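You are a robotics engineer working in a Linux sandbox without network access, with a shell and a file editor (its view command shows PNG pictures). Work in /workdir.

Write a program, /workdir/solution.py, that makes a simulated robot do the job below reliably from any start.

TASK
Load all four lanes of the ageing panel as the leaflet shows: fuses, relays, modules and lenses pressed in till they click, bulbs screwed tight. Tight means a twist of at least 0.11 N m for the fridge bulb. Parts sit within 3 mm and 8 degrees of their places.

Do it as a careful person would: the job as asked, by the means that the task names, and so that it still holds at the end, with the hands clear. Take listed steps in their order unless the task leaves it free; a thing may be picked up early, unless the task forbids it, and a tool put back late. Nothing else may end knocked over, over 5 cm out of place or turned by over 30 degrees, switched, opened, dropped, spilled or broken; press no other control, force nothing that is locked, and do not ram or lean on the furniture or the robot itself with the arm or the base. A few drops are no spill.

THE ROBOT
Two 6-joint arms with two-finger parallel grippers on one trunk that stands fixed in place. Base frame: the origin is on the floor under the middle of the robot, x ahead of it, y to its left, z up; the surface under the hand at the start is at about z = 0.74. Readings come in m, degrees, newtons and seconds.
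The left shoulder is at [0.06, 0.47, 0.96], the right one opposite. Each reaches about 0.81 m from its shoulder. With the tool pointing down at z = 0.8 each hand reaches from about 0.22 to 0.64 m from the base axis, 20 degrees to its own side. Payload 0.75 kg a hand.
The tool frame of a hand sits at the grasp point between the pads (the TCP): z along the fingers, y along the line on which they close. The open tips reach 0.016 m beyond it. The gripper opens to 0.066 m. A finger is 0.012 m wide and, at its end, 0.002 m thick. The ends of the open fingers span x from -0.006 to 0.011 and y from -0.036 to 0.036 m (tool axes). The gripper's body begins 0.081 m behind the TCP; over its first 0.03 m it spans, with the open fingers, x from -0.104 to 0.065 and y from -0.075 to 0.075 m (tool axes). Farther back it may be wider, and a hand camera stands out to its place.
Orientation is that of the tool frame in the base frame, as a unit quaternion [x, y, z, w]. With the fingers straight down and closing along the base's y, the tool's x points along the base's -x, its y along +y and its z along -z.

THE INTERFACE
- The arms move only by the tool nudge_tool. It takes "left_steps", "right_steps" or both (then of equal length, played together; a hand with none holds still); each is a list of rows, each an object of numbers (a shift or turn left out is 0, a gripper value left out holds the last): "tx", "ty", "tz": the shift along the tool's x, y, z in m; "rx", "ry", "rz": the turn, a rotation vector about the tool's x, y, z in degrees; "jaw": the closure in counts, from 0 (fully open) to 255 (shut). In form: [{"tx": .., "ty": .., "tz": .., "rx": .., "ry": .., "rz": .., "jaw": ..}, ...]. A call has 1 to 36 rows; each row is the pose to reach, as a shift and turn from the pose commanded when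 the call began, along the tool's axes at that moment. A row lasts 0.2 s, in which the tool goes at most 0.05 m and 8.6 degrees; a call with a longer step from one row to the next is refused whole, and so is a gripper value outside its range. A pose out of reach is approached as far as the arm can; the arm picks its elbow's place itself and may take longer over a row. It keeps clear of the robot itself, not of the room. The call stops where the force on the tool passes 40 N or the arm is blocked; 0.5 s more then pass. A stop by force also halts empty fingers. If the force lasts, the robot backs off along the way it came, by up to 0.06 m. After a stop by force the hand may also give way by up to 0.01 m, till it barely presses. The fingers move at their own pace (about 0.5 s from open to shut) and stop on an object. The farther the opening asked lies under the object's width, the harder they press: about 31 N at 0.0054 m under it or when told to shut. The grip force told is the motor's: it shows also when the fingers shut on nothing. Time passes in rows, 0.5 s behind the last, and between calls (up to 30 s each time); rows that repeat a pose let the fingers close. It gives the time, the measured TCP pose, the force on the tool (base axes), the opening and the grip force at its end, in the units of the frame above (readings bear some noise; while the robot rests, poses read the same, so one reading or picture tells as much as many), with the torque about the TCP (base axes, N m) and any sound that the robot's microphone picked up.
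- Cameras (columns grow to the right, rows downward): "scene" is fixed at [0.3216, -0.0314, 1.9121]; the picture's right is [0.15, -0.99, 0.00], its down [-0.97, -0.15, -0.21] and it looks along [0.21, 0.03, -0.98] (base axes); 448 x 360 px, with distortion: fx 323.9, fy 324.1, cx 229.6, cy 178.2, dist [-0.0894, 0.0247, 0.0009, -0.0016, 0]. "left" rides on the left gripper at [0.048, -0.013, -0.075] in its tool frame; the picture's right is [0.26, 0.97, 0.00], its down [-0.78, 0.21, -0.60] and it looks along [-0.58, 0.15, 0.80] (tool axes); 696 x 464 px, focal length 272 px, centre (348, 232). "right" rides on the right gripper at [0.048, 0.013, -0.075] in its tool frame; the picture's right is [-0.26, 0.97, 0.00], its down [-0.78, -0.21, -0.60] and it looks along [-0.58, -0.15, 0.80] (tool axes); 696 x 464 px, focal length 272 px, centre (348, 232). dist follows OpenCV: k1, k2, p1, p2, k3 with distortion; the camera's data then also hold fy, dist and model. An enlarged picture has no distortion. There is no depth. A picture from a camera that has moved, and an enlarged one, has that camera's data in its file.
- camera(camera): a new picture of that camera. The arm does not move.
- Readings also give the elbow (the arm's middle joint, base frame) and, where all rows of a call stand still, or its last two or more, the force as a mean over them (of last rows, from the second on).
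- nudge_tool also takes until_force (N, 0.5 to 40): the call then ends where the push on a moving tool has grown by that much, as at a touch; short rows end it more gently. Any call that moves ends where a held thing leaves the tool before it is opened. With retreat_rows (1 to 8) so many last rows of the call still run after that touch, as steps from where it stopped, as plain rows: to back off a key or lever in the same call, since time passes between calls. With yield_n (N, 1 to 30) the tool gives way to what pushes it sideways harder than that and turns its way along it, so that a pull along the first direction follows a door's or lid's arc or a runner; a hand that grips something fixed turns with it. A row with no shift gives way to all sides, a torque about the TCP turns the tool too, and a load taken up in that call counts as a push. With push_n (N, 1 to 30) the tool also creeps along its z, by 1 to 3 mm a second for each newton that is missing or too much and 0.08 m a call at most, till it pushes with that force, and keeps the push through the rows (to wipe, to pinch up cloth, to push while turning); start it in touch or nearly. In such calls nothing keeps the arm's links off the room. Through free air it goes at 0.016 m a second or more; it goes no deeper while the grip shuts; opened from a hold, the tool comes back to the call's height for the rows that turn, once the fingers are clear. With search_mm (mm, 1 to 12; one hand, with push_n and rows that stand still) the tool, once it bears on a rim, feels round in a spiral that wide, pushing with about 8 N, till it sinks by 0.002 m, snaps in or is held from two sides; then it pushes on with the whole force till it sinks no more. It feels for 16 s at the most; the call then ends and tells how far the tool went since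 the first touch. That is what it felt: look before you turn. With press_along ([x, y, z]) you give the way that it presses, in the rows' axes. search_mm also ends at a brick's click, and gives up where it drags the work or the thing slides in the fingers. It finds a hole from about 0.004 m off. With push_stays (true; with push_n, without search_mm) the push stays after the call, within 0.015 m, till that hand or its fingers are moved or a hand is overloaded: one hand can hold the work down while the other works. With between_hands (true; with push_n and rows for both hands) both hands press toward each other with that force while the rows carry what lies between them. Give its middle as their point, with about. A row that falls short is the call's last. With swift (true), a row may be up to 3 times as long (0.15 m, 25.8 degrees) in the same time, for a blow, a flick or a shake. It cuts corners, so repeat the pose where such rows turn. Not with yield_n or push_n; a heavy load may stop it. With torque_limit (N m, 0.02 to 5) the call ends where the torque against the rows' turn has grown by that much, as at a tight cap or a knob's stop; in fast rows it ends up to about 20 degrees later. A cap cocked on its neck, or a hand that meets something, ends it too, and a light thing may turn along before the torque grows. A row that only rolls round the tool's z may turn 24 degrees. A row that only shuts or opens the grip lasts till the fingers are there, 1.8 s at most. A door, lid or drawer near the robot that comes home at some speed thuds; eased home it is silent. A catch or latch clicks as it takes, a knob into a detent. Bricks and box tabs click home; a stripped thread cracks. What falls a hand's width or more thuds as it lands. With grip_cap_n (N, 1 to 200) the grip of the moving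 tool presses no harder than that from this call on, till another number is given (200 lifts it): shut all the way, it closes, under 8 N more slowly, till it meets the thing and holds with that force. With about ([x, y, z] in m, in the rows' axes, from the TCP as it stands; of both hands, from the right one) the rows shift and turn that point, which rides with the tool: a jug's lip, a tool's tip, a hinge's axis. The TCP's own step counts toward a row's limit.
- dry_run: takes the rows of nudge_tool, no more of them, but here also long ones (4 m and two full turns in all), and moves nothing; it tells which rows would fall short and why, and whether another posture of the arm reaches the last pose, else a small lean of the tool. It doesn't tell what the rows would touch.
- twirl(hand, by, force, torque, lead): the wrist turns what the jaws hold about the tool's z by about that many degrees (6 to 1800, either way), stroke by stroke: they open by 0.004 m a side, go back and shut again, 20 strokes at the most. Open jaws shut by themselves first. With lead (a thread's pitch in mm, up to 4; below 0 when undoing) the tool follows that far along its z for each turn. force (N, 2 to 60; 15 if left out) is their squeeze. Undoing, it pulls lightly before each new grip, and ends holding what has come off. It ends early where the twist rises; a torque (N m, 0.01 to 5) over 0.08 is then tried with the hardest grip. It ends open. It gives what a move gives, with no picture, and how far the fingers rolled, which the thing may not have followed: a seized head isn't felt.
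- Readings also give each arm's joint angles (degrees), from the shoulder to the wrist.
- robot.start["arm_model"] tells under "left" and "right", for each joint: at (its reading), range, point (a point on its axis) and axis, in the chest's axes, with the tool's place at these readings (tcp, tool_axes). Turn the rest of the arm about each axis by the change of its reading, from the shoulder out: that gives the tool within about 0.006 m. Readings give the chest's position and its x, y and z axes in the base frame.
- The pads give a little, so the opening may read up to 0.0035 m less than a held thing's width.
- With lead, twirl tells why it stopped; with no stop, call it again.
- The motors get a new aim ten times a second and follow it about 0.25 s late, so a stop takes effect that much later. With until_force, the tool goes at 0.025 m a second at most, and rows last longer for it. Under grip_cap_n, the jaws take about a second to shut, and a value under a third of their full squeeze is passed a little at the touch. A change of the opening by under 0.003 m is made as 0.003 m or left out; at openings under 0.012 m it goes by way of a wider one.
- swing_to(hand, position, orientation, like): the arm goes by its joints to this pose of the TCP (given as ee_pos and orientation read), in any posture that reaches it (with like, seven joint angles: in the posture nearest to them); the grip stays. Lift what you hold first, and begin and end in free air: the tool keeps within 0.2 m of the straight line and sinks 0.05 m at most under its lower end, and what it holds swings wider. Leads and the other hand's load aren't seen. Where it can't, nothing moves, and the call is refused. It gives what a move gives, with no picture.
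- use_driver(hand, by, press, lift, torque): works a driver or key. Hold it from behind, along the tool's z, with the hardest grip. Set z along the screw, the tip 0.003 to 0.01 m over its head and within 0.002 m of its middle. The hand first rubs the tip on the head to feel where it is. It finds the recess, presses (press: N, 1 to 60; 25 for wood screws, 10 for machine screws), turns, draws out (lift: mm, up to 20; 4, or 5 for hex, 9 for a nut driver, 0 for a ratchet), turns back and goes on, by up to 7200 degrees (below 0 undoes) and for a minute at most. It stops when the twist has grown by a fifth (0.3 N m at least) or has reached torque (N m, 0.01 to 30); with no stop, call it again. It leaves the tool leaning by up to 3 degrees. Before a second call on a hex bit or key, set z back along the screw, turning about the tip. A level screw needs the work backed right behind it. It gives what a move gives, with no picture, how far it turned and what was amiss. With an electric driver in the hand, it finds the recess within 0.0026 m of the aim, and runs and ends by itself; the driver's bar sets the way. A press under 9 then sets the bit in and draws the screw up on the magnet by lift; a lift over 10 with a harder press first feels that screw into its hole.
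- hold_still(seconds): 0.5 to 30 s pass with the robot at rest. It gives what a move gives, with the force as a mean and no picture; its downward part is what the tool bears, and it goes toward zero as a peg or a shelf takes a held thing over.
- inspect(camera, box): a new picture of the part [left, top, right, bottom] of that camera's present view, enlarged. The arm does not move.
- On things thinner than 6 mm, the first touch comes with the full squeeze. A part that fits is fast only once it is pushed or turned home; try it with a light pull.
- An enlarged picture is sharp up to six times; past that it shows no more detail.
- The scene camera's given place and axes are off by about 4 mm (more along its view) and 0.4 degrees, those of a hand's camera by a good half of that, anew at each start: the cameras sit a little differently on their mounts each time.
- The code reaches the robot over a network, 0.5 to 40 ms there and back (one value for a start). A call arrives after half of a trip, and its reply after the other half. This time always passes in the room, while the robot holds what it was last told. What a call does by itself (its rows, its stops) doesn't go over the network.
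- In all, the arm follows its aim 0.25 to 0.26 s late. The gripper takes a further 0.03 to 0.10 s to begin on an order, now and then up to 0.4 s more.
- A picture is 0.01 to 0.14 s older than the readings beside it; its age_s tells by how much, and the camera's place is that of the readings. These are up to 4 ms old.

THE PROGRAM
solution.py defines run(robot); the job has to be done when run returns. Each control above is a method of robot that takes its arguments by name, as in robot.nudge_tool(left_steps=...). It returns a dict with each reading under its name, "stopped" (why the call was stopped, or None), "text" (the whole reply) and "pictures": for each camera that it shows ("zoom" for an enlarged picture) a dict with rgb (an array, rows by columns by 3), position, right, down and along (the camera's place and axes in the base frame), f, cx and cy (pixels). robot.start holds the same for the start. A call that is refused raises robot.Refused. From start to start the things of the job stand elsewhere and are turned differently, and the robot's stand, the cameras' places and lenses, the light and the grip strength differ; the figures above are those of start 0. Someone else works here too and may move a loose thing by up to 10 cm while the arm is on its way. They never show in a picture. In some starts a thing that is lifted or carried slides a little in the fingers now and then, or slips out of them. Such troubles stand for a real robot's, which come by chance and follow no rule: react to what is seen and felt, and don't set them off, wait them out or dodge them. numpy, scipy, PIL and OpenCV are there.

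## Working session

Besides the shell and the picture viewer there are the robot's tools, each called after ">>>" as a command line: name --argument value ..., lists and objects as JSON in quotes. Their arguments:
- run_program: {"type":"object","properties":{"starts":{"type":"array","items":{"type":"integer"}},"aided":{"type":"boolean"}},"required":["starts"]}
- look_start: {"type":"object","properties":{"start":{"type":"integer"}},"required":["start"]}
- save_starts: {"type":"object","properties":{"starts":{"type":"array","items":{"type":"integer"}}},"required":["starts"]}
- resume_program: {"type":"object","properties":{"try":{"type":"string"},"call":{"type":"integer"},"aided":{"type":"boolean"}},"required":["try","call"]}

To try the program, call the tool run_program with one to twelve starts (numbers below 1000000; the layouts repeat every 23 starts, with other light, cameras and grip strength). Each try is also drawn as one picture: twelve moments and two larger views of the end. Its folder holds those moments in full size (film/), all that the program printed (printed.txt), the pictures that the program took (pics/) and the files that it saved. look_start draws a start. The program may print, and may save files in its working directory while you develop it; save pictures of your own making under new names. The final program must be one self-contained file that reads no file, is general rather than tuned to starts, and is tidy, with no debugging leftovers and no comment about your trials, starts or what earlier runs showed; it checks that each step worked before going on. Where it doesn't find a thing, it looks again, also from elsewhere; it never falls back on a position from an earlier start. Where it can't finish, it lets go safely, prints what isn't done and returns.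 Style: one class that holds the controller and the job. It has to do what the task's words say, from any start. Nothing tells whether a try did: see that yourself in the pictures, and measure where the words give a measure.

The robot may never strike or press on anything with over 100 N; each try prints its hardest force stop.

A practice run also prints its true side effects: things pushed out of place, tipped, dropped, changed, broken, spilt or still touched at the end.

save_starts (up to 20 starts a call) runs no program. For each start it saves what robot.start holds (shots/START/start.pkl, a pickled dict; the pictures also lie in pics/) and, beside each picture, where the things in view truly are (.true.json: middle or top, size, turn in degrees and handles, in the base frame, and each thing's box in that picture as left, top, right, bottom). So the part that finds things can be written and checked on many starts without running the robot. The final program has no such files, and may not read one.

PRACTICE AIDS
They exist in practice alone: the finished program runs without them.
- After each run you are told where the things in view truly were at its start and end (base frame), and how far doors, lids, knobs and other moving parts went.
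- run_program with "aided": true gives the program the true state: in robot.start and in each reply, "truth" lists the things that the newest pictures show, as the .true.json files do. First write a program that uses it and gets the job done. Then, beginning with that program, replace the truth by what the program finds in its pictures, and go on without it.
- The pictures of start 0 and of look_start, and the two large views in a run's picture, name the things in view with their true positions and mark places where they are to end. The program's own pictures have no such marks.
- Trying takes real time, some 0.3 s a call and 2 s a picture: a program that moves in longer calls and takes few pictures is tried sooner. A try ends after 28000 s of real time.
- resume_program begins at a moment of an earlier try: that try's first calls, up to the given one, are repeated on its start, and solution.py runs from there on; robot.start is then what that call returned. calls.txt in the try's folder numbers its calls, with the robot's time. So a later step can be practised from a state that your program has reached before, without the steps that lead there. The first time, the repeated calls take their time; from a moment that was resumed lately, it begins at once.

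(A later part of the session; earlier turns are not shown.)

```bash
cd /workdir; cat src/d_core.py
```

```text
# The unknowns of the calibration: the panel's pose, the scene camera's error and each arm's errors.
PANEL, SCENE = slice(0, 6), slice(6, 12)
ARM = {hand: Record(joints=slice(k, k + 6), shift=slice(k + 6, k + 9), mount=slice(k + 9, k + 15))
       for hand, k in (("left", 12), ("right", 27))}
ARM_SPREAD = np.r_[np.array([1.2, 0.6, 0.6, 3, 1.2, 3]) * DEG, [MM] * 3, mm_deg(2, 0.2)]
SPREAD = np.r_[mm_deg((15, 15, 0.3), (0.02, 0.02, 1.0)), mm_deg((4, 4, 8), 0.4), ARM_SPREAD, ARM_SPREAD]
PANEL_GUESS = pose(p=(0.535, -0.1, TABLE_Z + 0.0245))
PARK = {"left": tool((0.3, 0.42, 0.93), -10), "right": tool((0.3, -0.42, 0.93), 10)}
ASIDE = {"left": tool((0.27, 0.5, 1.0)), "right": tool((0.08, -0.69, 1.0), -85)}
LOOKOUTS = {"left": [tool((0.42, 0.25, 0.92), -20, 0), tool((0.56, 0.25, 0.93), -20, 25), tool((0.42, 0.1, 0.92), -50, 5)],
            "right": [tool((0.42, -0.4, 0.92), 0, 0), tool((0.58, -0.42, 0.92), 0, 15), tool((0.42, -0.15, 0.92), 30, 0)]}
TILES = grid((0.32, 0.52, 0.72), np.arange(-0.6, 0.5, 0.2))
STATIONS = [(0.35, 0.0), (0.35, -0.06), (0.35, 0.06), (0.31, -0.03), (0.35, -0.12), (0.31, 0.1), (0.35, 0.14),
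            (0.35, -0.2), (0.35, 0.22)]
DITHER = np.array([(0, 0), (-0.7, 0), (0.7, 0), (0, 0.7), (0, -0.7), (-1.3, 0), (1.3, 0), (0, 1.3), (0, -1.3)]) * MM
FUSE_BIAS, RELAY_BIAS = np.array([-0.5, 0, 0, 0.7]) * MM, 1.2 * MM
FRAME_BIAS, BULB_BIAS = np.array([-0.5, -0.35]) * MM, np.array([-0.9, 0.1]) * MM
GAP = 0.011
REGRASP = 6.0
BULB_GRIP, BULB_OPENING, BULB_PITCH, BULB_TWIST = 20, 0.04, 0.0028, 0.15


class PanelLoader:
    """Drives both arms and does the job."""

    def __init__(self, robot):
        self.robot = robot
        self.reading = robot.start
        self.aim = {hand: self.read_pose(hand) for hand in SIDE}
        self.errors = np.zeros(len(SPREAD))
        self.covariance = np.diag(SPREAD ** 2)
        self.sightings = []
        self.panel_shape = panel_model()
        self.drift = {hand: np.zeros(6) for hand in SIDE}
        self.parked, self.astray = set(), set()
        self.parts, self.racks, self.mirages = [], [], []
        self.surveys = 0
        self.held = None
        self.clicks = 0

    def call(self, control, **arguments):
        """Works one of the robot's controls and listens for a click."""
        reply = getattr(self.robot, control)(**arguments)
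        self.clicks += "snap" in reply["text"] or "click" in reply["text"]
        return reply

    # ------------------------------------------------------------ where things truly are

    def read_pose(self, hand):
        return pose(Rotation.from_quat(self.reading[hand + "_orientation"]).as_matrix(), self.reading[hand + "_ee_pos"])

    def read_joints(self, hand):
        q = ik(hand, self.read_pose(hand))
        return np.delete(self.reading[hand + "_joint angles"], 2) * DEG if q is None else q

    def opening(self, hand):
        return self.reading[hand + "_grip_width"]

    def hand_pose(self, hand, q=None):
        """The tool's true pose at these joint readings, or at the present ones."""
        q = self.read_joints(hand) if q is None else q
        return shifted(fk(hand, q + self.errors[ARM[hand].joints]), self.errors[ARM[hand].shift])

    def joints_for(self, hand, T):
        """The joint readings at which the tool truly has this pose."""
        q = ik(hand, shifted(T, -self.errors[ARM[hand].shift]))
        return None if q is None else q - self.errors[ARM[hand].joints]

    def mount(self, hand):
        return MOUNT[hand] @ exp6(self.errors[ARM[hand].mount])

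    def panel_pose(self):
        return PANEL_GUESS @ exp6(self.errors[PANEL])

    def camera_pose(self, view):
        """The true pose of a view's camera, and how it depends on the calibration."""
        J = np.zeros((6, len(SPREAD)))
        if view.camera == "scene":
            J[:, SCENE] = np.eye(6)
            return view.given @ exp6(self.errors[SCENE]), J
        arm = ARM[view.camera]
        T = self.hand_pose(view.camera, view.q) @ self.mount(view.camera)
        into_camera = np.kron(np.eye(2), T[:3, :3].T)
        J[:, arm.joints] = into_camera @ jacobian(view.camera, view.q + self.errors[arm.joints], T[:3, 3])
        J[:, arm.shift] = into_camera[:, :3]
        J[:, arm.mount] = np.eye(6)
        return T, J

    def expected(self, view, thing):
        """Where the panel or the fingers should lie in a view's frame, and how that depends on the calibration."""
        if thing == "fingers":
            J = np.zeros((6, len(SPREAD)))
            J[:, ARM[view.camera].mount] = -np.eye(6)
            return inv(self.mount(view.camera)), J
        camera, J = self.camera_pose(view)
        T, J = inv(camera) @ self.panel_pose(), -J
        J[:, PANEL] = adjoint(T)
        return T, J

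    def doubt(self, J):
        """The spread of a pose in a camera's frame that depends on the calibration in this way."""
        return np.linalg.cholesky(J @ self.covariance @ J.T + np.diag(mm_deg(0.3, 0.12) ** 2))

    def recalibrate(self):
        """Refits the calibration to all sightings of the panel and the fingers."""
        for _ in range(2):
            H, g = np.diag(SPREAD ** -2.0), -self.errors / SPREAD ** 2
            for s in self.sightings:
                T, J = self.expected(s.view, s.thing)
                miss = log6(s.T @ inv(T))
                weight = s.info / (1 + miss @ s.info @ miss / 25)
                H += J.T @ weight @ J
                g += J.T @ weight @ miss
            self.covariance = np.linalg.inv(H)
            self.errors = self.errors + self.covariance @ g

    def sight(self, view, thing, others=()):
        """Finds the panel or the fingers in a view and lets that improve the calibration."""
        guess, J = self.expected(view, thing)
        shape = view.fingers[0][0] if thing == "fingers" else self.panel_shape
        found = fit(view, shape, guess, self.doubt(J), others)
        if found.share < 0.4 or found.count < 60:
            return None
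        info = np.linalg.solve(np.eye(6) + found.info * mm_deg(0.15, 0.06) ** 2, found.info)
        place = Record(camera=view.camera, given=view.given, q=view.q)
        self.sightings.append(Record(view=place, thing=thing, T=found.T, info=info))
        del self.sightings[22:-60]
        self.recalibrate()
        view.T = self.camera_pose(view)[0]
        return found

    def look(self, camera, window=None):
        """A new picture, or an enlarged part of one, with the camera's true pose."""
        if window is None:
            picture = self.call("camera", camera=camera)["pictures"][camera]
        else:
            picture = self.call("inspect", camera=camera, box=window)["pictures"]["zoom"]
        rgb = np.asarray(picture["rgb"], np.float32)
        axes = Rotation.from_matrix(np.transpose([picture[k] for k in ("right", "down", "along")])).as_matrix()
        view = Record(camera=camera, rgb=rgb, size=np.array(rgb.shape[1::-1]), f=picture["f"],
                      centre=np.array([picture["cx"], picture["cy"]]) - 0.5, given=pose(axes, picture["position"]),
                      q=None, fingers=[])
        if camera in SIDE:
            view.q = self.read_joints(camera)
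            view.fingers = [(finger_model(self.opening(camera)), inv(self.mount(camera)))]
        view.T = self.camera_pose(view)[0]
        view.tones = balance(view)
        return view

    def look_down_at(self, point, half):
        """An enlarged picture from the scene camera that shows so much to each side of a point."""
        picture = self.robot.start["pictures"]["scene"]
        p = np.array([picture[k] for k in ("right", "down", "along")]) @ (np.asarray(point) - picture["position"])
        size = np.array(picture["rgb"].shape[1::-1])
        reach = np.minimum(half / p[2] * picture["f"] * size / size.min(), size / 2)
        middle = np.clip(p[:2] / p[2] * picture["f"] + [picture["cx"], picture["cy"]], reach, size - reach)
        return self.look("scene", [int(v) for v in np.r_[middle - reach, middle + reach]])

    # ------------------------------------------------------------ moving

    def swing(self, hand, T):
        """Goes by the joints to a pose in free air; this also makes the commanded pose known."""
        q = self.joints_for(hand, T)
        if q is None:
            raise ValueError("the pose is out of reach")
        q = q - sag(hand, q)
        aim = fk(hand, q)
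        self.reading = self.call("swing_to", hand=hand, position=aim[:3, 3].tolist(),
                                 orientation=Rotation.from_matrix(aim[:3, :3]).as_quat().tolist(),
                                 like=(np.insert(q, 2, 0) / DEG).tolist())
        self.aim[hand] = aim
        self.astray.discard(hand)

    def send(self, hand, aims, opening=None, **options):
        """Plays commanded poses in one call; after a stop both arms aim to stay where they are."""
        rows = []
        for aim in aims:
            step = log6(inv(self.aim[hand]) @ aim) / [1, 1, 1, DEG, DEG, DEG]
            rows.append(dict(zip(("tx", "ty", "tz", "rx", "ry", "rz"), step.tolist())))
            if opening is not None:
                rows[-1]["jaw"] = float(np.clip(255 * (1 - opening / JAW_SPAN), 0, 255))
        self.reading = self.call("nudge_tool", **{hand + "_steps": rows}, **options)
        self.aim[hand] = aims[-1]
        if self.reading["stopped"]:
            self.aim, self.astray = {arm: self.resting_aim(arm) for arm in SIDE}, set(SIDE)
        return self.reading

    def resting_aim(self, hand):
        q = self.read_joints(hand)
        return fk(hand, q - sag(hand, q))

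    def drive(self, hand, aims, opening=None, **options):
        """Plays joint aims, given as the readings in the middle of the joints' friction."""
        poses = [self.aim[hand]]
        for q in aims:
            poses += between(poses[-1], fk(hand, q - sag(hand, q) - self.drift[hand]), 0.048, 8.4 * DEG)
        for k in range(1, len(poses), 36):
            if self.send(hand, poses[k:k + 36], opening, **options)["stopped"]:
                break
        return self.reading

    def lead(self, hand):
        """How far each joint's aim lies ahead of it."""
        q, aim = self.read_joints(hand), ik(hand, self.aim[hand])
        return np.zeros(6) if aim is None else aim + sag(hand, q) + self.drift[hand] - q

    def follow(self, hand, poses, opening=None, **options):
        """Runs through those of the true poses that are in reach, each joint's aim led ahead by its friction."""
        self.drift[hand] *= 0.5
        last, heading, aims = self.read_joints(hand), np.clip(self.lead(hand) / FRICTION, -1, 1), []
        for q in (self.joints_for(hand, T) for T in poses):
            if q is not None:
                heading = np.clip(heading + (q - last) / (0.15 * DEG), -1, 1)
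                aims.append(q + FRICTION * heading)
                last = q
        return self.drive(hand, aims, opening, **options)

    def move(self, hand, *stops, step=0.02, opening=None, **options):
        """Takes the tool in straight lines through true poses."""
        poses = [self.hand_pose(hand)]
        for stop in stops:
            poses += between(poses[-1], stop, step, 6 * DEG)
        return self.follow(hand, poses[1:] + poses[-1:], opening, **options)

    def leads_for(self, hand, change):
        """Leads that take up the friction of the joints that are to turn; the others rest within theirs."""
        resting = np.clip(self.lead(hand), -0.7 * FRICTION, 0.7 * FRICTION) * [0, 1, 0, 0, 0, 0]
        return np.where(np.abs(change) > 0.03 * DEG, np.sign(change) * FRICTION, resting)

    def turn_joints(self, hand, change):
        """Turns joints by a little, and learns from the outcome how far their aims have drifted."""
        start = self.read_joints(hand)
        self.drive(hand, [start + change + self.leads_for(hand, change)] * 2)
        turned, lead = self.read_joints(hand) - start, self.lead(hand)
        due = np.where(np.abs(turned) > 0.35 * FRICTION, np.sign(turned) * FRICTION, np.clip(lead, -FRICTION, FRICTION))
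        self.drift[hand] += np.clip(due - lead, -0.4 * DEG, 0.4 * DEG)

    def joint_change(self, hand, point, miss, limits):
        """A change of the joints that makes up for a miss of a point on the tool, by as few heavy ones as will do."""
        J = self.point_jacobian(hand, point) / limits[:, None]
        for joints in ([0, 3, 4, 5], [0, 1, 3, 4, 5], range(6)):
            change, part = np.zeros(6), J[:, joints]
            change[joints] = np.linalg.solve(part.T @ part + np.eye(len(joints)) / (1.5 * DEG) ** 2,
                                             part.T @ (miss / limits))
            if np.abs(J @ change - miss / limits).max() < 0.7:
                break
        return change

    def align(self, hand, T, point, within, height, tries=8):
        """Brings a point that rides with the tool to its place; returns what is left of the miss."""
        limits = np.r_[within, within, height, 1.3 * DEG, 1.3 * DEG, within / 0.04]
        for attempt in range(tries + 1):
            miss = self.miss_of(hand, T, point)
            self.note("al", miss)
            if attempt == tries or self.bearing(hand) or (np.abs(miss) < limits * (1 + 0.1 * attempt)).all():
                return miss
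            self.turn_joints(hand, 0.8 * self.joint_change(hand, point, miss, limits))

    def bearing(self, hand):
        """Whether the tool bears on something with more force than the joints' friction can feign."""
        return self.reading[hand + "_force"][2] > 22

    def miss_of(self, hand, T, point):
        now = self.hand_pose(hand)
        return np.r_[apply(T, point) - apply(now, point), rotvec(T[:3, :3] @ now[:3, :3].T)]

    def point_jacobian(self, hand, point):
        q = self.read_joints(hand)
        return jacobian(hand, q, apply(fk(hand, q), point))

    def poise(self, hand, T, point, within, tries=6):
        """Turns the lighter joints till sinking the shoulder alone would bring a point on the tool to its place."""
        limits = np.r_[within, within, 0.3 * MM, 1.3 * DEG, 1.3 * DEG, within / 0.04]
        for attempt in range(tries + 1):
            miss, sinking = self.miss_of(hand, T, point), self.point_jacobian(hand, point)[:, 1]
            height, left = -miss[2], miss - sinking * miss[2] / sinking[2]
            self.note("al", left + np.eye(6)[2] * height)
            if attempt == tries or height > 0.6 * MM and (np.abs(left) < limits * (1 + 0.15 * attempt)).all():
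                return height
            change = 0.8 * self.joint_change(hand, point, left, limits)
            below = height - change[1] * sinking[2]
            change[1] = (4 * MM - below) / sinking[2] if below < 1.5 * MM else 0
            self.turn_joints(hand, change)

    def lower(self, hand, point, depth, force):
        """Sinks a point on the tool by the shoulder alone, and leaves it bearing down lightly."""
        q, lever = self.read_joints(hand), -self.point_jacobian(hand, point)[2, 1]
        first = np.clip(self.lead(hand)[1], 0, FRICTION[1])
        last = FRICTION[1] + depth / lever + lever * force / STIFFNESS[1]
        self.drift[hand] *= 0.3
        return self.drive(hand, [q + np.eye(6)[1] * (first + t * (last - first)) for t in (0.25, 0.5, 0.75, 1, 1)])

    def lift(self, hand, point, height):
        """Raises a point on the tool by the shoulder alone."""
        q, lever = self.read_joints(hand), -self.point_jacobian(hand, point)[2, 1]
        self.drift[hand] *= 0.3
        return self.drive(hand, [q - np.eye(6)[1] * (FRICTION[1] + t * height / lever) for t in (0, 0.5, 1, 1)])

    def relax(self, hand):
        """Aims at the pose that the tool has, so that it presses on nothing."""
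        self.drift[hand] *= 0.5
        self.drive(hand, [self.read_joints(hand)] * 2)

    def set_jaws(self, hand, opening, **options):
        return self.send(hand, [self.aim[hand]], opening, **options)

    def rise(self, hand, height):
        return self.move(hand, shifted(self.hand_pose(hand), height * UP), step=0.008)

    def travel(self, hand, T, opening=None):
        """Goes by the joints to a pose, hopping over the things on the way."""
        self.parked.discard(hand)
        if hand in self.astray:
            self.swing(hand, shifted(self.hand_pose(hand), 0.012 * UP))
        start, end = self.read_joints(hand), self.joints_for(hand, T)
        if end is None:
            raise ValueError("the pose is out of reach")
        points = hand_points(self.opening(hand), opening or self.opening(hand))
        if self.held:
            points = np.vstack([points, apply(self.held.T, np.vstack(self.held.kind.shape.ends))])
        heights = cv2.dilate(relief(self.things()), np.ones((15, 15)))
        reach = np.array([0.6, 0.6, 0.45, 0.12, 0.2, 0.12])
        n = int(np.linalg.norm((end - start) * reach) / (0.025 if self.held else 0.035)) + 2
        poses = [self.hand_pose(hand, q) for q in np.linspace(start, end, n)]
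        need = np.array([max(0.0, 0.015 - clearance(heights, points, at)) for at in poses])
        apart = np.abs(np.arange(n) - np.arange(n)[:, None])
        lifts = (need - 0.012 * np.maximum(apart - 1, 0)).max(1)
        way = [shifted(at, lift * UP) for at, lift in zip(poses, lifts)]
        way = between(poses[0], way[0], 0.012, 1) + way + way[-1:] + between(way[-1], T, 0.01, 1)
        return self.follow(hand, way, opening)

    def park(self, hand):
        if hand not in self.parked:
            self.travel(hand, PARK[hand])
            self.parked.add(hand)

    def park_other(self, hand):
        self.park("left" if hand == "right" else "right")

    def calibrate(self, hand):
        """Looks at the panel from several sides."""
        stands = {"right": [(-110, -90, 150, 0, 15), (-60, -150, 110, 70, 25), (-30, 20, 90, 10, 45),
                            (-110, 70, 75, 0, 25), (-20, 0, 80, 90, 35), (-60, -130, 80, -25, 20)],
                  "left": [(-100, 150, 150, -20, 25), (-20, 180, 110, -90, 30), (-30, 130, 100, -10, 48),
                           (20, 150, 90, -50, 45)]}[hand]
        for x, y, z, yaw, lean in stands:
            self.swing(hand, self.panel_pose() @ tool(np.array([x, y, z]) * MM, yaw, lean))
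            view = self.look(hand)
            self.sight(view, "panel", view.fingers)
            self.sight(view, "fingers", [(self.panel_shape, inv(view.T) @ self.panel_pose())])
```

```bash
cd /workdir; sed -n 1,310p src/e_job.py
```

```text
    # ------------------------------------------------------------ finding the parts

    def things(self, but=None):
        """Shapes and poses of the panel, the racks and the parts that aren't in a hand."""
        parts = [(part.kind.shape, part.T) for part in self.parts if part is not but and part is not self.held]
        return [(self.panel_shape, self.panel_pose()), *self.racks, *parts]

    def on_panel(self, points):
        return (np.abs(apply(inv(self.panel_pose()), points)[..., :2]) < [0.112, 0.16]).all(-1)

    def missing(self):
        return [kind for kind in KINDS
                if sum(part.kind is kind for part in self.parts) < sum(step.count(kind) for step in LEAFLET)]

    def detect(self, view, thorough):
        """Fits of the missing kinds to what a view shows on the table; a thorough look takes in the panel too."""
        things = [(shape, T) for shape, T in self.things() if shape is not FUSE_RACK and shape is not BULB_RACK]
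        fits, uv = [], grid(*map(np.arange, view.size))
        novel, inner = novelty(view, things), (np.abs(uv / view.size - 0.5) < 0.42).all(1)
        for kind in self.missing():
            places = on_level(view, uv, TABLE_Z + 1.3 * kind.rests[0].height)
            wanted = (inner & over_table(places) & (thorough | ~self.on_panel(places))).reshape(novel.shape)
            for pixel in patches(view, kind, novel, wanted, 0.5 if thorough else 1.2):
                fits += self.try_rests(view, kind, pixel, things, kind.rests if thorough else kind.rests[:1])
        return fits

    def try_rests(self, view, kind, pixel, things, ways):
        """Fits to a patch of a part that lies in one of these ways, on the table or on the panel."""
        fits = []
        for way in ways:
            for raised in (False, True):
                floor = TABLE_Z + 0.03 * raised
                over_panel = self.on_panel(on_level(view, pixel[None], floor + 1.3 * way.height)[0])
                if over_panel == raised and not (raised and way.rack):
                    fits += examine(view, kind, pixel, way, things, floor)
            if any(found.score > 1.4 for found in fits):
                break
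        return fits

    def overviews(self):
        """Batches of views, each time from other places: of the scene camera, then of one hand's after another."""
        shift = np.r_[35 * DITHER[self.surveys % len(DITHER)], 0]
        self.surveys += 1
        yield [self.look_down_at(np.r_[p, TABLE_Z] + shift, 0.15) for p in TILES]
        for hand, stands in LOOKOUTS.items():
            for stand in stands:
                self.travel(hand, shifted(stand, shift), JAW_SPAN)
                yield [self.look(hand)]
            self.park(hand)

    def adopt(self, found, former):
        """Takes a fit for a missing part, unless its place is taken or it has twice proved a mirage."""
        kind, T = found.kind, found.T
        failures = sum(other is kind and alike(at, T) for other, at in self.mirages)
        taken = any(np.linalg.norm((part.T - T)[:3, 3]) < 0.018 for part in self.parts)
        if taken or failures > 1 or kind not in self.missing():
            return
        if kind.rests[0].rack is None and height_at(relief(self.racks), T[:3, 3]) > TABLE_Z + MM:
            return
        part = Record(kind=kind, T=T, socket=None, home=False)
        for before in former:
            if before.kind is kind and alike(before.T, T):
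                part.T, part.socket = nearest([T, T @ pose(rz(np.pi))], before.T), before.socket
        self.parts.append(part)
        if found.rack and all(np.linalg.norm((at - T)[:2, 3]) > 0.02 for _, at in self.racks):
            self.racks.append((found.rack, T))

    def survey(self, doubtful):
        """Looks for the missing parts, and anew for the doubtful ones: for the plain ones first, and on from
        elsewhere while some are missing."""
        for hand in SIDE:
            self.travel(hand, ASIDE[hand])
            self.parked.add(hand)
        self.parts = [part for part in self.parts if all(part is not other for other in doubtful)]
        for views in self.overviews():
            for thorough, least in ((False, 1.0), (True, 1.1), (True, 0.9)):
                fits = [found for view in views if self.missing() for found in self.detect(view, thorough)]
                for found in sorted(fits, key=lambda found: (found.rack is None, -found.score)):
                    if found.share > 0.5 and found.score > least:
                        self.adopt(found, doubtful)
            if not self.missing():
                return
        for part in doubtful:
            self.adopt(Record(kind=part.kind, T=part.T, rack=None), doubtful)

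    def find_again(self, view, part):
        """Improves a loose part's pose from a hand's camera; false if it isn't there."""
        things, raised = self.things(but=part), self.on_panel(part.T[:3, 3])
        if raised:
            self.sight(view, "panel", in_camera(view, self.things()[1:]))

        def lay(T, tilt=2 * raised):
            turn = 0 if is_round(part.kind, T) else 5
            spread = spread_at(pose(p=T[:3, 3]), (4, 4, 1.3 + 0.25 * tilt), (tilt, tilt, turn))
            return lay_closely(view, part.kind.near, T, spread, things)

        found = lay(part.T)
        if found.share < 0.85:
            found = surer(found, [lay(shifted(part.T, np.r_[shift, 0])) for shift in grid(*[(-0.012, 0.012)] * 2)])
        if found.share < (0.85 if raised else 0.72):
            found = surer(found, [lay(part.T, tilt) for tilt in (7, 14)])
        if found.share < 0.76:
            pixel = project(view, apply(inv(view.T), part.T[:3, 3]))
            fits = self.try_rests(view, part.kind, pixel, things, part.kind.rests)
            found = surer(found, [lay(rough.T) for rough in sorted(fits, key=lambda rough: -rough.score)[:3]])
        self.note("find", part, found, part.T)
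        if found.share > 0.65:
            part.T = found.T
        return found.share > 0.65

    def find_held(self, view, hand):
        """Improves the held part's pose in the tool's frame; looks farther if it seems to have slid."""
        part, at, things = self.held, self.hand_pose(hand), self.things()
        axes = pose(at[:3, :3], apply(at, part.T[:3, 3]))

        def lay(slide, slack=3):
            T = axes @ exp6(mm_deg((slide[0], 0, slide[1]), (0, slide[2], 0))) @ inv(axes) @ at @ part.T
            spread = spread_at(axes, (slack, 0.4, slack), (0.8, 2.5 * slack, 0.8))
            return lay_closely(view, part.kind.near, T, spread, things, slack > 1)

        found = surer(lay((0, 0, 0), 1), [lay((0, 0, 0), 2)])
        if found.share < 0.84:
            found = surer(found, map(lay, np.vstack([np.eye(3), -np.eye(3)]) * (5, 5, 12)))
        self.note("held", part, found, at @ part.T)
        if found.share > 0.5:
            part.T = inv(at) @ found.T

    # ------------------------------------------------------------ choosing grasps

    def seat(self, kind, lane):
        return pose(p=kind.seat + [0, LANES[lane] * MM, 0])

    def holds(self, kind, T, heights, wanted=True):
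        """For each hand and grasp: what it costs to hold a part at this pose, and the part's best turn for it."""
        costs = np.full((len(SIDE), len(kind.grasps), len(kind.turns)), np.inf)
        for k, turn in enumerate(kind.turns):
            tools = T @ turn @ kind.grasps
            fitting = (np.abs(tools[:, 2, 1]) < 0.55) & (tools[:, 2, 2] < -0.48) & (tools[:, 2, 0] < 0.6)
            for h, g in np.argwhere(fitting & np.broadcast_to(wanted, costs.shape[:2])):
                hand, at, width = list(SIDE)[h], tools[g], kind.widths[g]
                cost = awkwardness(self.joints_for(hand, at))
                if cost < np.inf:
                    cost = max(cost, awkwardness(self.joints_for(hand, shifted(at, 0.03 * UP))))
                if cost < np.inf:
                    room = clearance(heights, hand_points(width, width + GAP), at)
                    lean, roll = np.arcsin(-at[2, :2]) / DEG
                    cost += ((lean - 15) / 28) ** 2 + (roll / 12) ** 2 + width / 0.03 + max(0, 1 - room / (3 * MM))
                    costs[h, g, k] = cost if room > 0 else np.inf
        return Record(T=T, cost=costs.min(2), turn=costs.argmin(2), socket=None)

    def stations(self, part, lane, heights, tumble):
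        """Poses in which a part may be put down to be taken anew, each with its socket if it is one."""
        kind, others = part.kind, [other for other in self.parts if other is not part]
        if kind in (FUSE, BULB):
            taken = [lane] + [other.socket for other in others if other.kind is kind]
            for socket in set(range(len(LANES))) - set(taken):
                yield shifted(self.panel_pose() @ self.seat(kind, socket), kind.perch * UP), socket
        spots = [np.array([x, y, 0]) for x, y in STATIONS]
        around = np.c_[grid(*[np.linspace(-0.045, 0.045, 13)] * 2), np.zeros(169)]
        spots = [p for p in spots if height_at(heights, p + around).max() < TABLE_Z + MM][:3]
        for p in spots:
            for way in kind.rests:
                if way.rack is None and (tumble or way.R[2, 2] > 0.9 and kind is not FUSE):
                    for yaw in np.arange(0, 360, 30):
                        yield pose(rz(yaw * DEG) @ way.R, p + (TABLE_Z + way.height) * UP), None

    def plan(self, part, lane, shunned):
        """The first carry of the cheapest way from where a part lies to its seat; shunned grasps cost more."""
        kind, heights = part.kind, relief(self.things(but=part))
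        start = self.holds(kind, part.T, heights)
        goal = self.holds(kind, self.panel_pose() @ self.seat(kind, lane), heights)
        start.cost, goal.socket, goal.rest = start.cost + shunned, lane, 0.0
        stops, best = [goal], (start.cost + goal.cost).min()
        for tumble in (False, True):
            if best < (np.inf if tumble else 2 * REGRASP):
                break
            stops = [goal]
            for T, socket in self.stations(part, lane, heights, tumble):
                stops.append(self.holds(kind, T, heights, tumble | np.isfinite(start.cost) | np.isfinite(goal.cost)))
                stops[-1].socket, stops[-1].rest = socket, np.inf
            costs, rests = np.array([stop.cost for stop in stops]), np.array([stop.rest for stop in stops])
            for _ in range(3 if tumble else 1):
                onward = (costs + rests[:, None, None]).min(0)
                rests[1:] = (costs[1:] + onward).min((1, 2)) + REGRASP
            for stop, rest in zip(stops, rests):
                stop.rest = rest
            best = (start.cost + costs + rests[:, None, None]).min()
        if best == np.inf:
            return None
        stop = min(stops, key=lambda stop: (start.cost + stop.cost).min() + stop.rest)
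        h, g = np.unravel_index((start.cost + stop.cost).argmin(), start.cost.shape)
        return Record(part=part, hand=list(SIDE)[h], grasp=kind.grasps[g], width=kind.widths[g], choice=(h, g), cost=best,
                      turn=kind.turns[start.turn[h, g]], to=stop.T @ kind.turns[stop.turn[h, g]], socket=stop.socket)

    # ------------------------------------------------------------ handling

    def holding(self, carry):
        return abs(self.opening(carry.hand) - carry.width + 0.001) < 0.004

    def hover(self, carry):
        """Brings the open hand over a part and looks at it; false if it isn't there."""
        hand, part = carry.hand, carry.part
        self.park_other(hand)
        T = part.T @ carry.turn @ carry.grasp
        height = top_of(part.kind.shape, part.T) - apply(T, TIP)[2] + 0.016
        self.travel(hand, backed_off(T, height), min(carry.width + GAP, JAW_SPAN))
        return self.find_again(self.look(hand), part)

    def pick(self, carry):
        """Takes the part under the hand and lifts it; false if it can't or it doesn't stay in the fingers."""
        hand, part = carry.hand, carry.part
        T = part.T @ carry.turn @ carry.grasp
        over = backed_off(T, (self.hand_pose(hand) - T)[2, 3])
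        if (np.abs(self.miss_of(hand, over, TIP)) > mm_deg((3, 3, 20), 8)).any():
            self.move(hand, over, step=0.006)
            self.align(hand, over, TIP, 2.5 * MM, 5 * MM, tries=3)
        self.move(hand, over, backed_off(T, 2 * MM), step=0.006)
        stopped_short = self.miss_of(hand, T, TIP)[2] < -7 * MM and self.reading[hand + "_force"][2] > 9
        if stopped_short or self.align(hand, T, TIP, 1.2 * MM, 0.8 * MM)[2] < -3 * MM:
            return False
        self.set_jaws(hand, 0, grip_cap_n=BULB_GRIP if part.kind is BULB else 200)
        if not self.holding(carry):
            return False
        carry.origin = Record(to=part.T @ carry.turn, socket=part.socket)
        lying = inv(self.hand_pose(hand)) @ part.T @ carry.turn
        pitch = rotvec(lying[:3, :3] @ carry.grasp[:3, :3])[1]
        part.T = pose(ry(pitch) @ carry.grasp[:3, :3].T, lying[:3, 3] * [1, 0, 1])
        self.held, part.socket = part, None
        self.find_held(self.look(hand), hand)
        self.rise(hand, 0.028 if part.kind is BULB else 0.015)
        return self.holding(carry)

    def release(self, carry):
        """Lets go and lifts the hand clear."""
        hand, part = carry.hand, self.held
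        self.relax(hand)
        part.T, self.held = self.hand_pose(hand) @ part.T, None
        self.set_jaws(hand, min(carry.width + GAP, JAW_SPAN))
        self.rise(hand, top_of(part.kind.shape, part.T) - apply(self.hand_pose(hand), TIP)[2] + 0.015)

    def put_down(self, carry):
        """Sets the held part on the table."""
        hand, part = carry.hand, self.held
        self.travel(hand, shifted(carry.to @ inv(part.T), 0.012 * UP))
        if not self.holding(carry):
            return False
        self.find_held(self.look(hand), hand)
        over = shifted(carry.to @ inv(part.T), 0.005 * UP)
        self.move(hand, over, step=0.005)
        height = self.poise(hand, carry.to @ inv(part.T), part.T[:3, 3], 2.5 * MM)
        self.lower(hand, part.T[:3, 3], height + 2 * MM, 1)
        self.release(carry)
        part.T = pose(carry.to[:3, :3], np.r_[part.T[:2, 3], carry.to[2, 3]])
        return self.find_again(self.look(hand), part)

    def measure(self, carry):
        """From one picture: where the held part sits in the hand, and where its seat lies."""
        hand, part = carry.hand, self.held
        view = self.look(hand)
        others = in_camera(view, self.things()[1:] + [(part.kind.shape, self.hand_pose(hand) @ part.T)])
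        found = self.sight(view, "panel", others)
        self.find_held(view, hand)
        panel = view.T @ found.T if found else self.panel_pose()
        seat = panel @ self.seat(part.kind, carry.socket)
        return nearest([seat @ turn for turn in part.kind.turns], carry.to)

    def land(self, carry, offset):
        """Sets the held part down in its socket with a light push; returns how it lies there, from its seat."""
        hand, part, kind = carry.hand, self.held, self.held.kind
        seat = self.measure(carry)
        foot, T = apply(part.T, -kind.half[2] * UP), shifted(seat @ inv(part.T), np.r_[offset, kind.rim])
        if kind is BULB:
            self.lower(hand, foot, self.poise(hand, shifted(T, -3 * MM * UP), foot, MM), 0)
            self.move(hand, shifted(T, (kind.perch - kind.rim - MM) * UP), step=0.002)
        else:
            self.lower(hand, foot, self.poise(hand, T, foot, 0.6 * MM) + kind.rim - kind.perch + 0.5 * MM, 1.5)
        return self.held_off(carry, self.measure(carry))

    def held_off(self, carry, seat):
        """How far the held part's foot is shifted and turned from its place in a seat."""
        T, foot = self.hand_pose(carry.hand) @ self.held.T, -self.held.kind.half[2] * UP
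        return np.r_[apply(T, foot) - apply(seat, foot), rotvec(T[:3, :3] @ seat[:3, :3].T)]

    def approach(self, carry):
        """Brings the held part over its socket, and then straight down to just over the rim."""
        hand, part = carry.hand, self.held
        seat = self.measure(carry)
        heights = max(self.held_off(carry, seat)[2], part.kind.rim + 0.004), part.kind.rim + 0.004
        self.move(hand, *(shifted(seat @ inv(part.T), height * UP) for height in heights), step=0.005)

    def bias(self, carry):
        """How far off its seat a held part seems to be when it is in line with its socket: the hand's camera
        sees it from one side only, and a fuse's caps mirror the table over the outer lanes."""
        kind = carry.part.kind
        if kind is FUSE:
            return np.array([0, FUSE_BIAS[carry.socket]])
        if kind in RELAYS:
            return RELAY_BIAS * (carry.to @ carry.grasp)[:2, 2]
        return BULB_BIAS if kind is BULB else FRAME_BIAS * [1, SIDE[carry.hand]]

    def insert(self, carry, press):
        """Brings the held part into its socket; if asked, it also pushes it in, which mostly makes it click."""
        hand, part, kind = carry.hand, self.held, self.held.kind
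        seat, blocked = self.panel_pose() @ pose(carry.to[:3, :3], self.seat(kind, carry.socket)[:3, 3]), 0
        self.travel(hand, shifted(seat @ inv(part.T), (kind.rim + 0.016) * UP))
        offset, stray = self.bias(carry), np.zeros(2)
        for attempt in range(14):
            pitched = np.linalg.norm(rotvec(part.T[:3, :3] @ carry.grasp[:3, :3])) > 14 * DEG
            if not self.holding(carry) or blocked and pitched:
```

```bash
cd /workdir; sed -n 311,600p src/e_job.py
```

```text
                return False
            if (np.abs(self.held_off(carry, seat)) > mm_deg((4, 4, kind.rim / MM + 8), 2.5)).any():
                self.approach(carry)
            off = self.land(carry, offset - stray)
            stray += 0.35 * np.clip(off[:2] - offset, -1.5 * MM, 1.5 * MM)
            self.note("off", off)
            sunk, miss = kind.rim - off[2], np.abs(off[:2] - offset).max()
            if not self.holding(carry):
                return False
            if kind is BULB:
                if sunk > 5 * MM:
                    return True
                blocked += 1
                offset = self.bias(carry) + DITHER[blocked % len(DITHER)]
            elif not press:
                if miss < 1.6 * MM and sunk > -3 * MM:
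                    return True
            elif sunk > 1.5 * MM or miss < kind.funnel + 0.04 * MM * attempt and sunk > -3 * MM:
                tipped = self.push_in(carry, off)
                if tipped is None:
                    return True
                blocked += 1
                offset = self.bias(carry) + DITHER[blocked % len(DITHER)]
                if np.linalg.norm(tipped) > 2 * DEG:
                    offset = np.clip(off[:2] + 1.2 * MM * tipped / np.linalg.norm(tipped), -2.5 * MM, 2.5 * MM)
            self.relax(hand)
            self.lift(hand, part.T[:3, 3], max(kind.rim - self.held_off(carry, seat)[2], 0) + 0.004)
        return False

    def push_in(self, carry, landed):
        """Presses the held part on from where it has landed. If it is caught on a rim or a stop, it tips toward
        the opening, and that tilt is returned."""
        hand, part, clicks, off = carry.hand, self.held, self.clicks, landed
        for force in (12, 20):
            self.press(hand, part.T[:3, 3], max(off[2], 0), (force,))
            if self.clicks == clicks:
                off = self.held_off(carry, self.measure(carry))
                self.note("after", off)
            if self.clicks > clicks:
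                return None
            if part.kind is FUSE:
                caught = abs(off[3]) > 2.8 * DEG
            else:
                play = 4 * DEG if off[2] > 5 * MM else 9 * DEG
                caught = off[2] > 0.75 * part.kind.rim or np.linalg.norm(off[3:5]) > play
            if caught:
                return np.cross(off[3:] - landed[3:], UP)[:2] * [part.kind is not FUSE, 1]
        return None

    def press(self, hand, point, depth, forces):
        """Pushes a point on the tool straight down, force by force, till a click is heard."""
        q, J = self.read_joints(hand), self.point_jacobian(hand, point)
        down = np.linalg.solve(J.T @ J + 0.01 ** 2 * np.eye(6), -J[2] * depth)
        start, T, clicks = q + FRICTION * np.eye(6)[1], self.hand_pose(hand), self.clicks
        self.drift[hand] *= 0
        for force in forces:
            ramp = np.linspace(force - 8, force, 5)
            aims = [start + down * min(f / 12, 1) - J[2] * f / STIFFNESS for f in ramp]
            stopped = self.drive(hand, aims + aims[-1:])["stopped"]
            self.note("pressed", force, -self.miss_of(hand, T, point))
            if stopped or self.clicks > clicks:
                break

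    def press_top(self, hand, part, height):
        """Presses with the fingertips on a part that lies so far over its seat; on its raised side if it leans."""
        self.set_jaws(hand, 0.004)
        raised = (UP - part.T[:3, 2]) * (part.kind is not FUSE)
        now, top = self.hand_pose(hand), part.T[:3, 3] + part.kind.half[2] * (UP + raised)
        corner = min(TIP_CORNERS, key=lambda p: apply(now, p)[2])
        T = shifted(now, top - apply(now, corner))
        self.move(hand, shifted(T, 0.005 * UP), step=0.005)
        self.lower(hand, corner, self.poise(hand, T, corner, 1.2 * MM) + MM, 2)
        self.press(hand, corner, height, (12, 19, 24))
        self.relax(hand)
        self.move(hand, shifted(T, 0.02 * UP), step=0.008)
        self.set_jaws(hand, BULB_OPENING)

    def seated(self, hand, part):
        """Looks how a part that was let go lies in its socket; returns its offset from its seat, if it is seen."""
        view = self.look(hand)
        found = self.sight(view, "panel", in_camera(view, self.things()[1:]))
        seat = (view.T @ found.T if found else self.panel_pose()) @ self.seat(part.kind, part.socket)
        seat = nearest([seat @ turn for turn in part.kind.turns], part.T)

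        def lay(height, slack):
            T = shifted(seat, height * UP)
            spread = spread_at(T, (0.5 * slack, 0.5 * slack, 2), (3 * slack, 3 * slack, slack))
            return lay_closely(view, part.kind.near, T, spread, self.things(but=part))

        found = max(lay(0, 1), lay(part.kind.perch, 1), key=lambda found: found.share + found.like)
        if found.share < 0.8:
            found = surer(found, [lay(part.kind.perch, 3), lay(part.kind.rim, 3)])
        self.note("home", part, found, seat)
        if found.share < 0.55:
            return None
        part.T = found.T
        return log6(inv(seat) @ found.T)

    def press_home(self, hand, part, clicked):
        """Sees to it that a part in its socket has clicked and lies in its seat."""
        for attempt in range(4):
            off, clicks = self.seated(hand, part), self.clicks
            if off is None:
                return clicked
            if off[2] < (3 * MM if clicked else MM if part.kind in LENSES else -2 * MM):
                return clicked
            tilt = np.linalg.norm(off[3:4] if part.kind is FUSE else off[3:5])
            if attempt == 3 or np.abs(off[:2]).max() > 3 * MM or off[2] > part.kind.perch + 3.5 * MM or tilt > 11 * DEG:
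                return False
            self.press_top(hand, part, max(off[2], MM))
            clicked |= self.clicks > clicks

    # ------------------------------------------------------------ bulbs

    def stroke(self, part):
        """The hand and lean that turn a bulb farthest at a time, and the yaws that the hand goes through."""
        heights, points = relief(self.things(but=part)), hand_points(2 * BULB.half[1], BULB_OPENING)
        waist, options = apply(self.panel_pose(), self.seat(BULB, part.socket)[:3, 3]) + BULB_WAIST * UP, []
        for hand in SIDE:
            for lean in range(25, 60, 5):
                arc = []
                for yaw in range(120, -95, -5):
                    T = grasp(waist, yaw, lean, BULB_PAST)
                    cost = awkwardness(self.joints_for(hand, T))
                    arc = arc[-18:] + [(yaw, cost)] if cost < 3.2 and clearance(heights, points, T) > 3 * MM else []
                    if len(arc) > 3:
                        yaws, costs = np.transpose(arc)
                        options.append(Record(worth=len(arc) - costs.mean() - lean / 20, hand=hand, lean=lean, yaws=yaws))
        return max(options, key=lambda option: option.worth, default=None)

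    def bulb_height(self, hand, part):
        """Looks how far the bulb between the open fingers stands over its seat."""
        view, things = self.look(hand), self.things(but=part)
        guess, J = self.expected(view, "panel")
        panel = fit(view, self.panel_shape, guess, self.doubt(J), in_camera(view, self.things()[1:]), wide=False)
        if panel.share > 0.4:
            view.T = self.panel_pose() @ inv(panel.T)
        found = lay_closely(view, BULB.near, part.T, spread_at(part.T, (0.05, 0.05, 1), 0), things, wide=False)
        seat = self.panel_pose() @ self.seat(BULB, part.socket)
        height = np.clip((found.T - seat)[2, 3], -MM, BULB.perch + 2 * MM)
        part.T = shifted(seat, height * UP)
        self.note("bulb", round(height * 1e3, 2), round(found.share, 2), round(panel.share, 2))
        return height

    def twist(self, hand, point):
        """The torque on the tool about the vertical through a point, with the joints' friction in it."""
        lever = self.hand_pose(hand)[:3, 3] - point
        return (self.reading[hand + "_moment"] + np.cross(lever, self.reading[hand + "_force"]))[2]

    def screw(self, part):
        """Turns a bulb in, stroke by stroke, till it sinks no more and the fingers slip on it under the twist."""
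        stroke = self.stroke(part)
        if stroke is None:
            return False
        hand, span = stroke.hand, stroke.yaws[0] - stroke.yaws[-1]
        self.note("stroke", hand, stroke.lean, stroke.yaws[[0, -1]])
        self.park_other(hand)

        def at(yaw):
            return grasp(part.T[:3, 3] + BULB_WAIST * UP, yaw, stroke.lean, BULB_PAST)

        part.T = shifted(self.panel_pose() @ self.seat(BULB, part.socket), BULB.perch * UP)
        self.travel(hand, shifted(at(stroke.yaws[0]), 0.035 * UP), BULB_OPENING)
        self.move(hand, at(stroke.yaws[0]), step=0.008)
        grip, running, tight = BULB_GRIP, [], 0
        for count in range(int(2000 / span)):
            if count:
                self.follow(hand, [at(yaw) for yaw in stroke.yaws[::-1]] + [at(stroke.yaws[0])])
            self.align(hand, at(stroke.yaws[0]), TIP, 1.5 * MM, 2.5 * MM, tries=3)
            height = self.bulb_height(hand, part)
            self.set_jaws(hand, 0, grip_cap_n=grip)
            axis, start = pose(p=part.T[:3, 3]), self.hand_pose(hand)
            way = [shifted(axis @ pose(rz(-turn * DEG)) @ inv(axis) @ start, -(MM + BULB_PITCH * turn / 360) * UP)
                   for turn in stroke.yaws[0] - stroke.yaws]
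            self.follow(hand, way + way[-1:])
            twist = self.twist(hand, axis[:3, 3])
            self.note("twist", round(twist, 2), grip, self.miss_of(hand, way[-1], TIP))
            self.set_jaws(hand, BULB_OPENING)
            if height > 1.5 * MM or not running:
                running.append(twist)
            elif twist - np.median(running) > BULB_TWIST:
                tight += 1
            elif height < 0.3 * MM:
                grip += 2
            if tight == 2:
                break
        self.rise(hand, 0.04)
        return tight == 2

    # ------------------------------------------------------------ the job

    def deliver(self, carry, lane):
        """Takes the held part to where a carry ends and lets it go; false if that doesn't work out."""
        part, clicks = self.held, self.clicks
        if carry.socket is None:
            return self.put_down(carry)
        if not self.insert(carry, carry.socket == lane):
            return False
        self.release(carry)
        part.socket = carry.socket
        if part.socket == lane:
            part.home = self.screw(part) if part.kind is BULB else self.press_home(carry.hand, part, self.clicks > clicks)
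            if not part.home:
                self.note("TROUBLE", "lens" if part.kind in LENSES else "home")
        return True

    def attempt(self, step, *arguments):
        """Runs a step; false if it fails, or asks for a pose that the arm can't take."""
        try:
            return step(*arguments)
        except (ValueError, self.robot.Refused) as error:
            self.note("NOTE", "refused", str(error)[:80])
            return False

    def back_out(self, carry):
        """Frees the hand after a carry has failed. A part that is still in it goes back to where it came from."""
        hand, part = carry.hand, self.held
        if part and self.holding(carry):
            if self.attempt(self.deliver, Record(**vars(carry) | vars(carry.origin)), None):
                return
        if self.held and self.holding(carry):
            corners = apply(self.hand_pose(hand) @ part.T, np.vstack(part.kind.shape.ends))
            self.rise(hand, (height_at(relief(self.things()), corners) - corners[:, 2]).max() + MM)
        if self.held:
            self.release(carry)
        self.set_jaws(hand, min(carry.width + GAP, JAW_SPAN))
        self.rise(hand, 0.04)
        self.survey([carry.part])

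    def install(self, kind, lane):
        """Gets one part into its seat. Lenses of one colour look alike, but each clicks in one lane alone:
        one that doesn't is left lying there, to be taken on to the other lane."""
        self.note("=====", kind.name, lane)
        part, shunned = None, np.zeros((len(SIDE), len(kind.grasps)))
        for _ in range(10):
            loose = [other for other in self.parts if other.kind is kind and not other.home]
            loose.sort(key=lambda other: (other.socket != lane, not self.on_panel(other.T[:3, 3]), other is not part,
                                          other.T[1, 3]))
            carry = next(filter(None, (self.plan(other, lane, shunned) for other in loose)), None)
            self.note("plan", carry)
            if carry is None:
                self.survey([other for other in self.parts if other.socket is None])
                return False
            part, planned = carry.part, carry.part.T
            if not self.attempt(self.hover, carry):
                self.note("TROUBLE", "find")
                self.mirages.append((kind, part.T))
                self.survey([part])
            elif np.abs(part.T - planned).max() > 0.3:
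                continue
            elif not (self.attempt(self.pick, carry) and self.attempt(self.deliver, carry, lane)):
                self.note("TROUBLE", "carry")
                self.back_out(carry)
            elif part.socket != lane:
                continue
            elif part.home or kind in LENSES:
                return part.home
            shunned[carry.choice] += 2
        return False

    def prepare(self):
        for hand in SIDE:
            self.swing(hand, ASIDE[hand])
            self.parked.add(hand)
        self.sight(self.look_down_at(PANEL_GUESS[:3, 3], 0.19), "panel")
        for hand in SIDE:
            self.calibrate(hand)
            self.swing(hand, ASIDE[hand])
        self.survey([])

    def load(self):
        self.prepare()
        for step in LEAFLET:
            lanes = range(len(LANES))[::-1]
            for _ in range(3):
                lanes = [lane for lane in lanes if not self.install(step[lane], lane)]
            for lane in lanes:
                print("Not done:", step[lane].name, "in lane", lane + 1)
        for hand in SIDE:
            self.park(hand)
```

```bash
cd /workdir; cat dev/ed.py; cat dev/x1.py | head -40; cat dev/x2.py; ls runs | tail -14; ls runs/042_17 2>/dev/null || ls runs/$(ls runs | tail -1); grep -n "PANEL_GUESS" src/*.py dev/*.py | grep -v "dev/lib.py"; df -h /workdir | tail -1
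```

```text
class Ed:
    def __init__(s,f): s.f='/workdir/'+f; s.s=open(s.f).read()
    def cut(s,a,b,new): i=s.s.index(a); j=s.s.index(b,i) if b else len(s.s); s.s=s.s[:i]+new+s.s[j:]; s.w()
    def rep(s,a,b): assert s.s.count(a)==1,(a,s.s.count(a)); s.s=s.s.replace(a,b); s.w()
    def w(s): open(s.f,'w').write(s.s)
A,B,C,D,J,X=[Ed('src/'+f) for f in ('a_geo.py','b_vis.py','c_parts.py','d_core.py','e_job.py','x_dev.py')]
def fresh(d, kinds):
    restore(d); d.held=None
    d.robot.start = dict(d.robot.start); d.robot.start['pictures'] = d.robot.camera(camera='scene')['pictures']
    d.parts=[p for p in d.parts if p.kind not in kinds]
    d.swing('right', shifted(d.hand_pose('right'), 0.03*UP)); d.swing('left', PARK['left']); d.parked.add('left')
    d.survey()
def go(d):
    fresh(d, (CLEAR_LENS, ORANGE_LENS))
    for lane in (3,2,1,0):
        kind=LEAFLET[3][lane]; d.note('=====',kind.name,lane)
        loose=[p for p in d.parts if p.kind is kind and not p.home]
        loose.sort(key=lambda part: (part.socket is None, np.linalg.norm(part.T[:2, 3] - STATIONS[0])))
        carry=d.plan(loose[0],lane); d.note('plan',carry)
        assert d.pick(carry)
        hand,part=carry.hand,carry.part
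        seat = d.panel_pose() @ pose(carry.to[:3, :3], d.seat(kind, carry.socket)[:3, 3])
        d.travel(hand, shifted(seat @ inv(part.T), (kind.rim + 0.016) * UP))
        clicks=d.clicks
        def show(t):
            global SEAT
            SEAT=d.measure(carry); off=d.held_off(carry,SEAT); d.note('off',off,t); return off
        for k in range(8):
            if (np.abs(d.held_off(carry, seat)) > mm_deg((4, 4, kind.rim / MM + 8), 2.5)).any(): d.approach(carry)
            off=d.land(carry,np.array([-0.2*MM,0])); d.note('off',off,'land')
            if off[2]<kind.rim-1.3*MM:
                for tw in (0.25,-0.25):
                    p=part.T[:3,3]
                    for _ in range(2):
                        d.drive(hand,[d.read_joints(hand)+d.point_jacobian(hand,p)[5]*tw/STIFFNESS]*2)
                        off=show('twisted')
                    for _ in range(4):
                        if off[2]>2.7*MM: break
                        d.lift(hand,p,3.3*MM-off[2],tw); off=show('lifted')
                    d.press(hand,p,off[2],(12,20),tw); off=show('pressed')
                    if d.clicks>clicks: break
            if d.clicks>clicks: break
            d.relax(hand)
            d.lift(hand, part.T[:3, 3], max(kind.rim - d.held_off(carry, seat)[2], 0) + 0.004)
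        d.release(carry); part.socket=lane; part.home=True; d.seated(hand,part)
def go(d):
    d.prepare(); s=1 if int(d.robot.start['left_ee_pos'][0]*1e4)%2 else -1
    FUSE_BIAS[:]=FUSE_BIAS+np.array([0,-1.4,0,-1.4])*MM*s
    log('   NOTE sign',s)
    for lane in (3,2,1,0): d.install(FUSE,lane)
    for lane in (3,2,1,0): d.install(LEAFLET[1][lane],lane)
041_start6
041_start7
042_start17
042_start18
042_start20
042_start21
042_start22
042_start23
042_start24
042_start25
042_start26
042_start27
042_start28
042_start30
calls.txt
dev.txt
film
film.png
pics
printed.txt
solution.py
state.pkl
state_0047.pkl
state_0105.pkl
state_0158.pkl
state_0213.pkl
state_0243.pkl
state_0282.pkl
state_0338.pkl
state_0380.pkl
state_0605.pkl
state_0626.pkl
state_0650.pkl
state_0669.pkl
state_0688.pkl
state_0708.pkl
state_0733.pkl
state_0776.pkl
state_0799.pkl
state_0825.pkl
state_0957.pkl
state_1066.pkl
state_1222.pkl
src/d_core.py:8:PANEL_GUESS = pose(p=(0.535, -0.1, TABLE_Z + 0.0245))
src/d_core.py:74:        return PANEL_GUESS @ exp6(self.errors[PANEL])
src/e_job.py:575:        self.sight(self.look_down_at(PANEL_GUESS[:3, 3], 0.19), "panel")
src/x_dev.py:62:        s.sight(s.look_down_at(PANEL_GUESS[:3, 3], 0.19), 'panel')
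dev/det1.py:27:        v=rawview(f'/workdir/runs/005_start{s}/pics/005_zoom.png'); ims.append(show(v,detect(v,PANEL_GUESS)))
dev/e13.py:3:    v=d.look_down_at(PANEL_GUESS[:3,3],0.19)
dev/t10.py:6:        c=PANEL_GUESS[:3,3]+np.array([X+dx,LANES[lane]+dx*SIDE[h],z])*MM; out=[]
/dev/vda        252G   10G   72G  13% /
```

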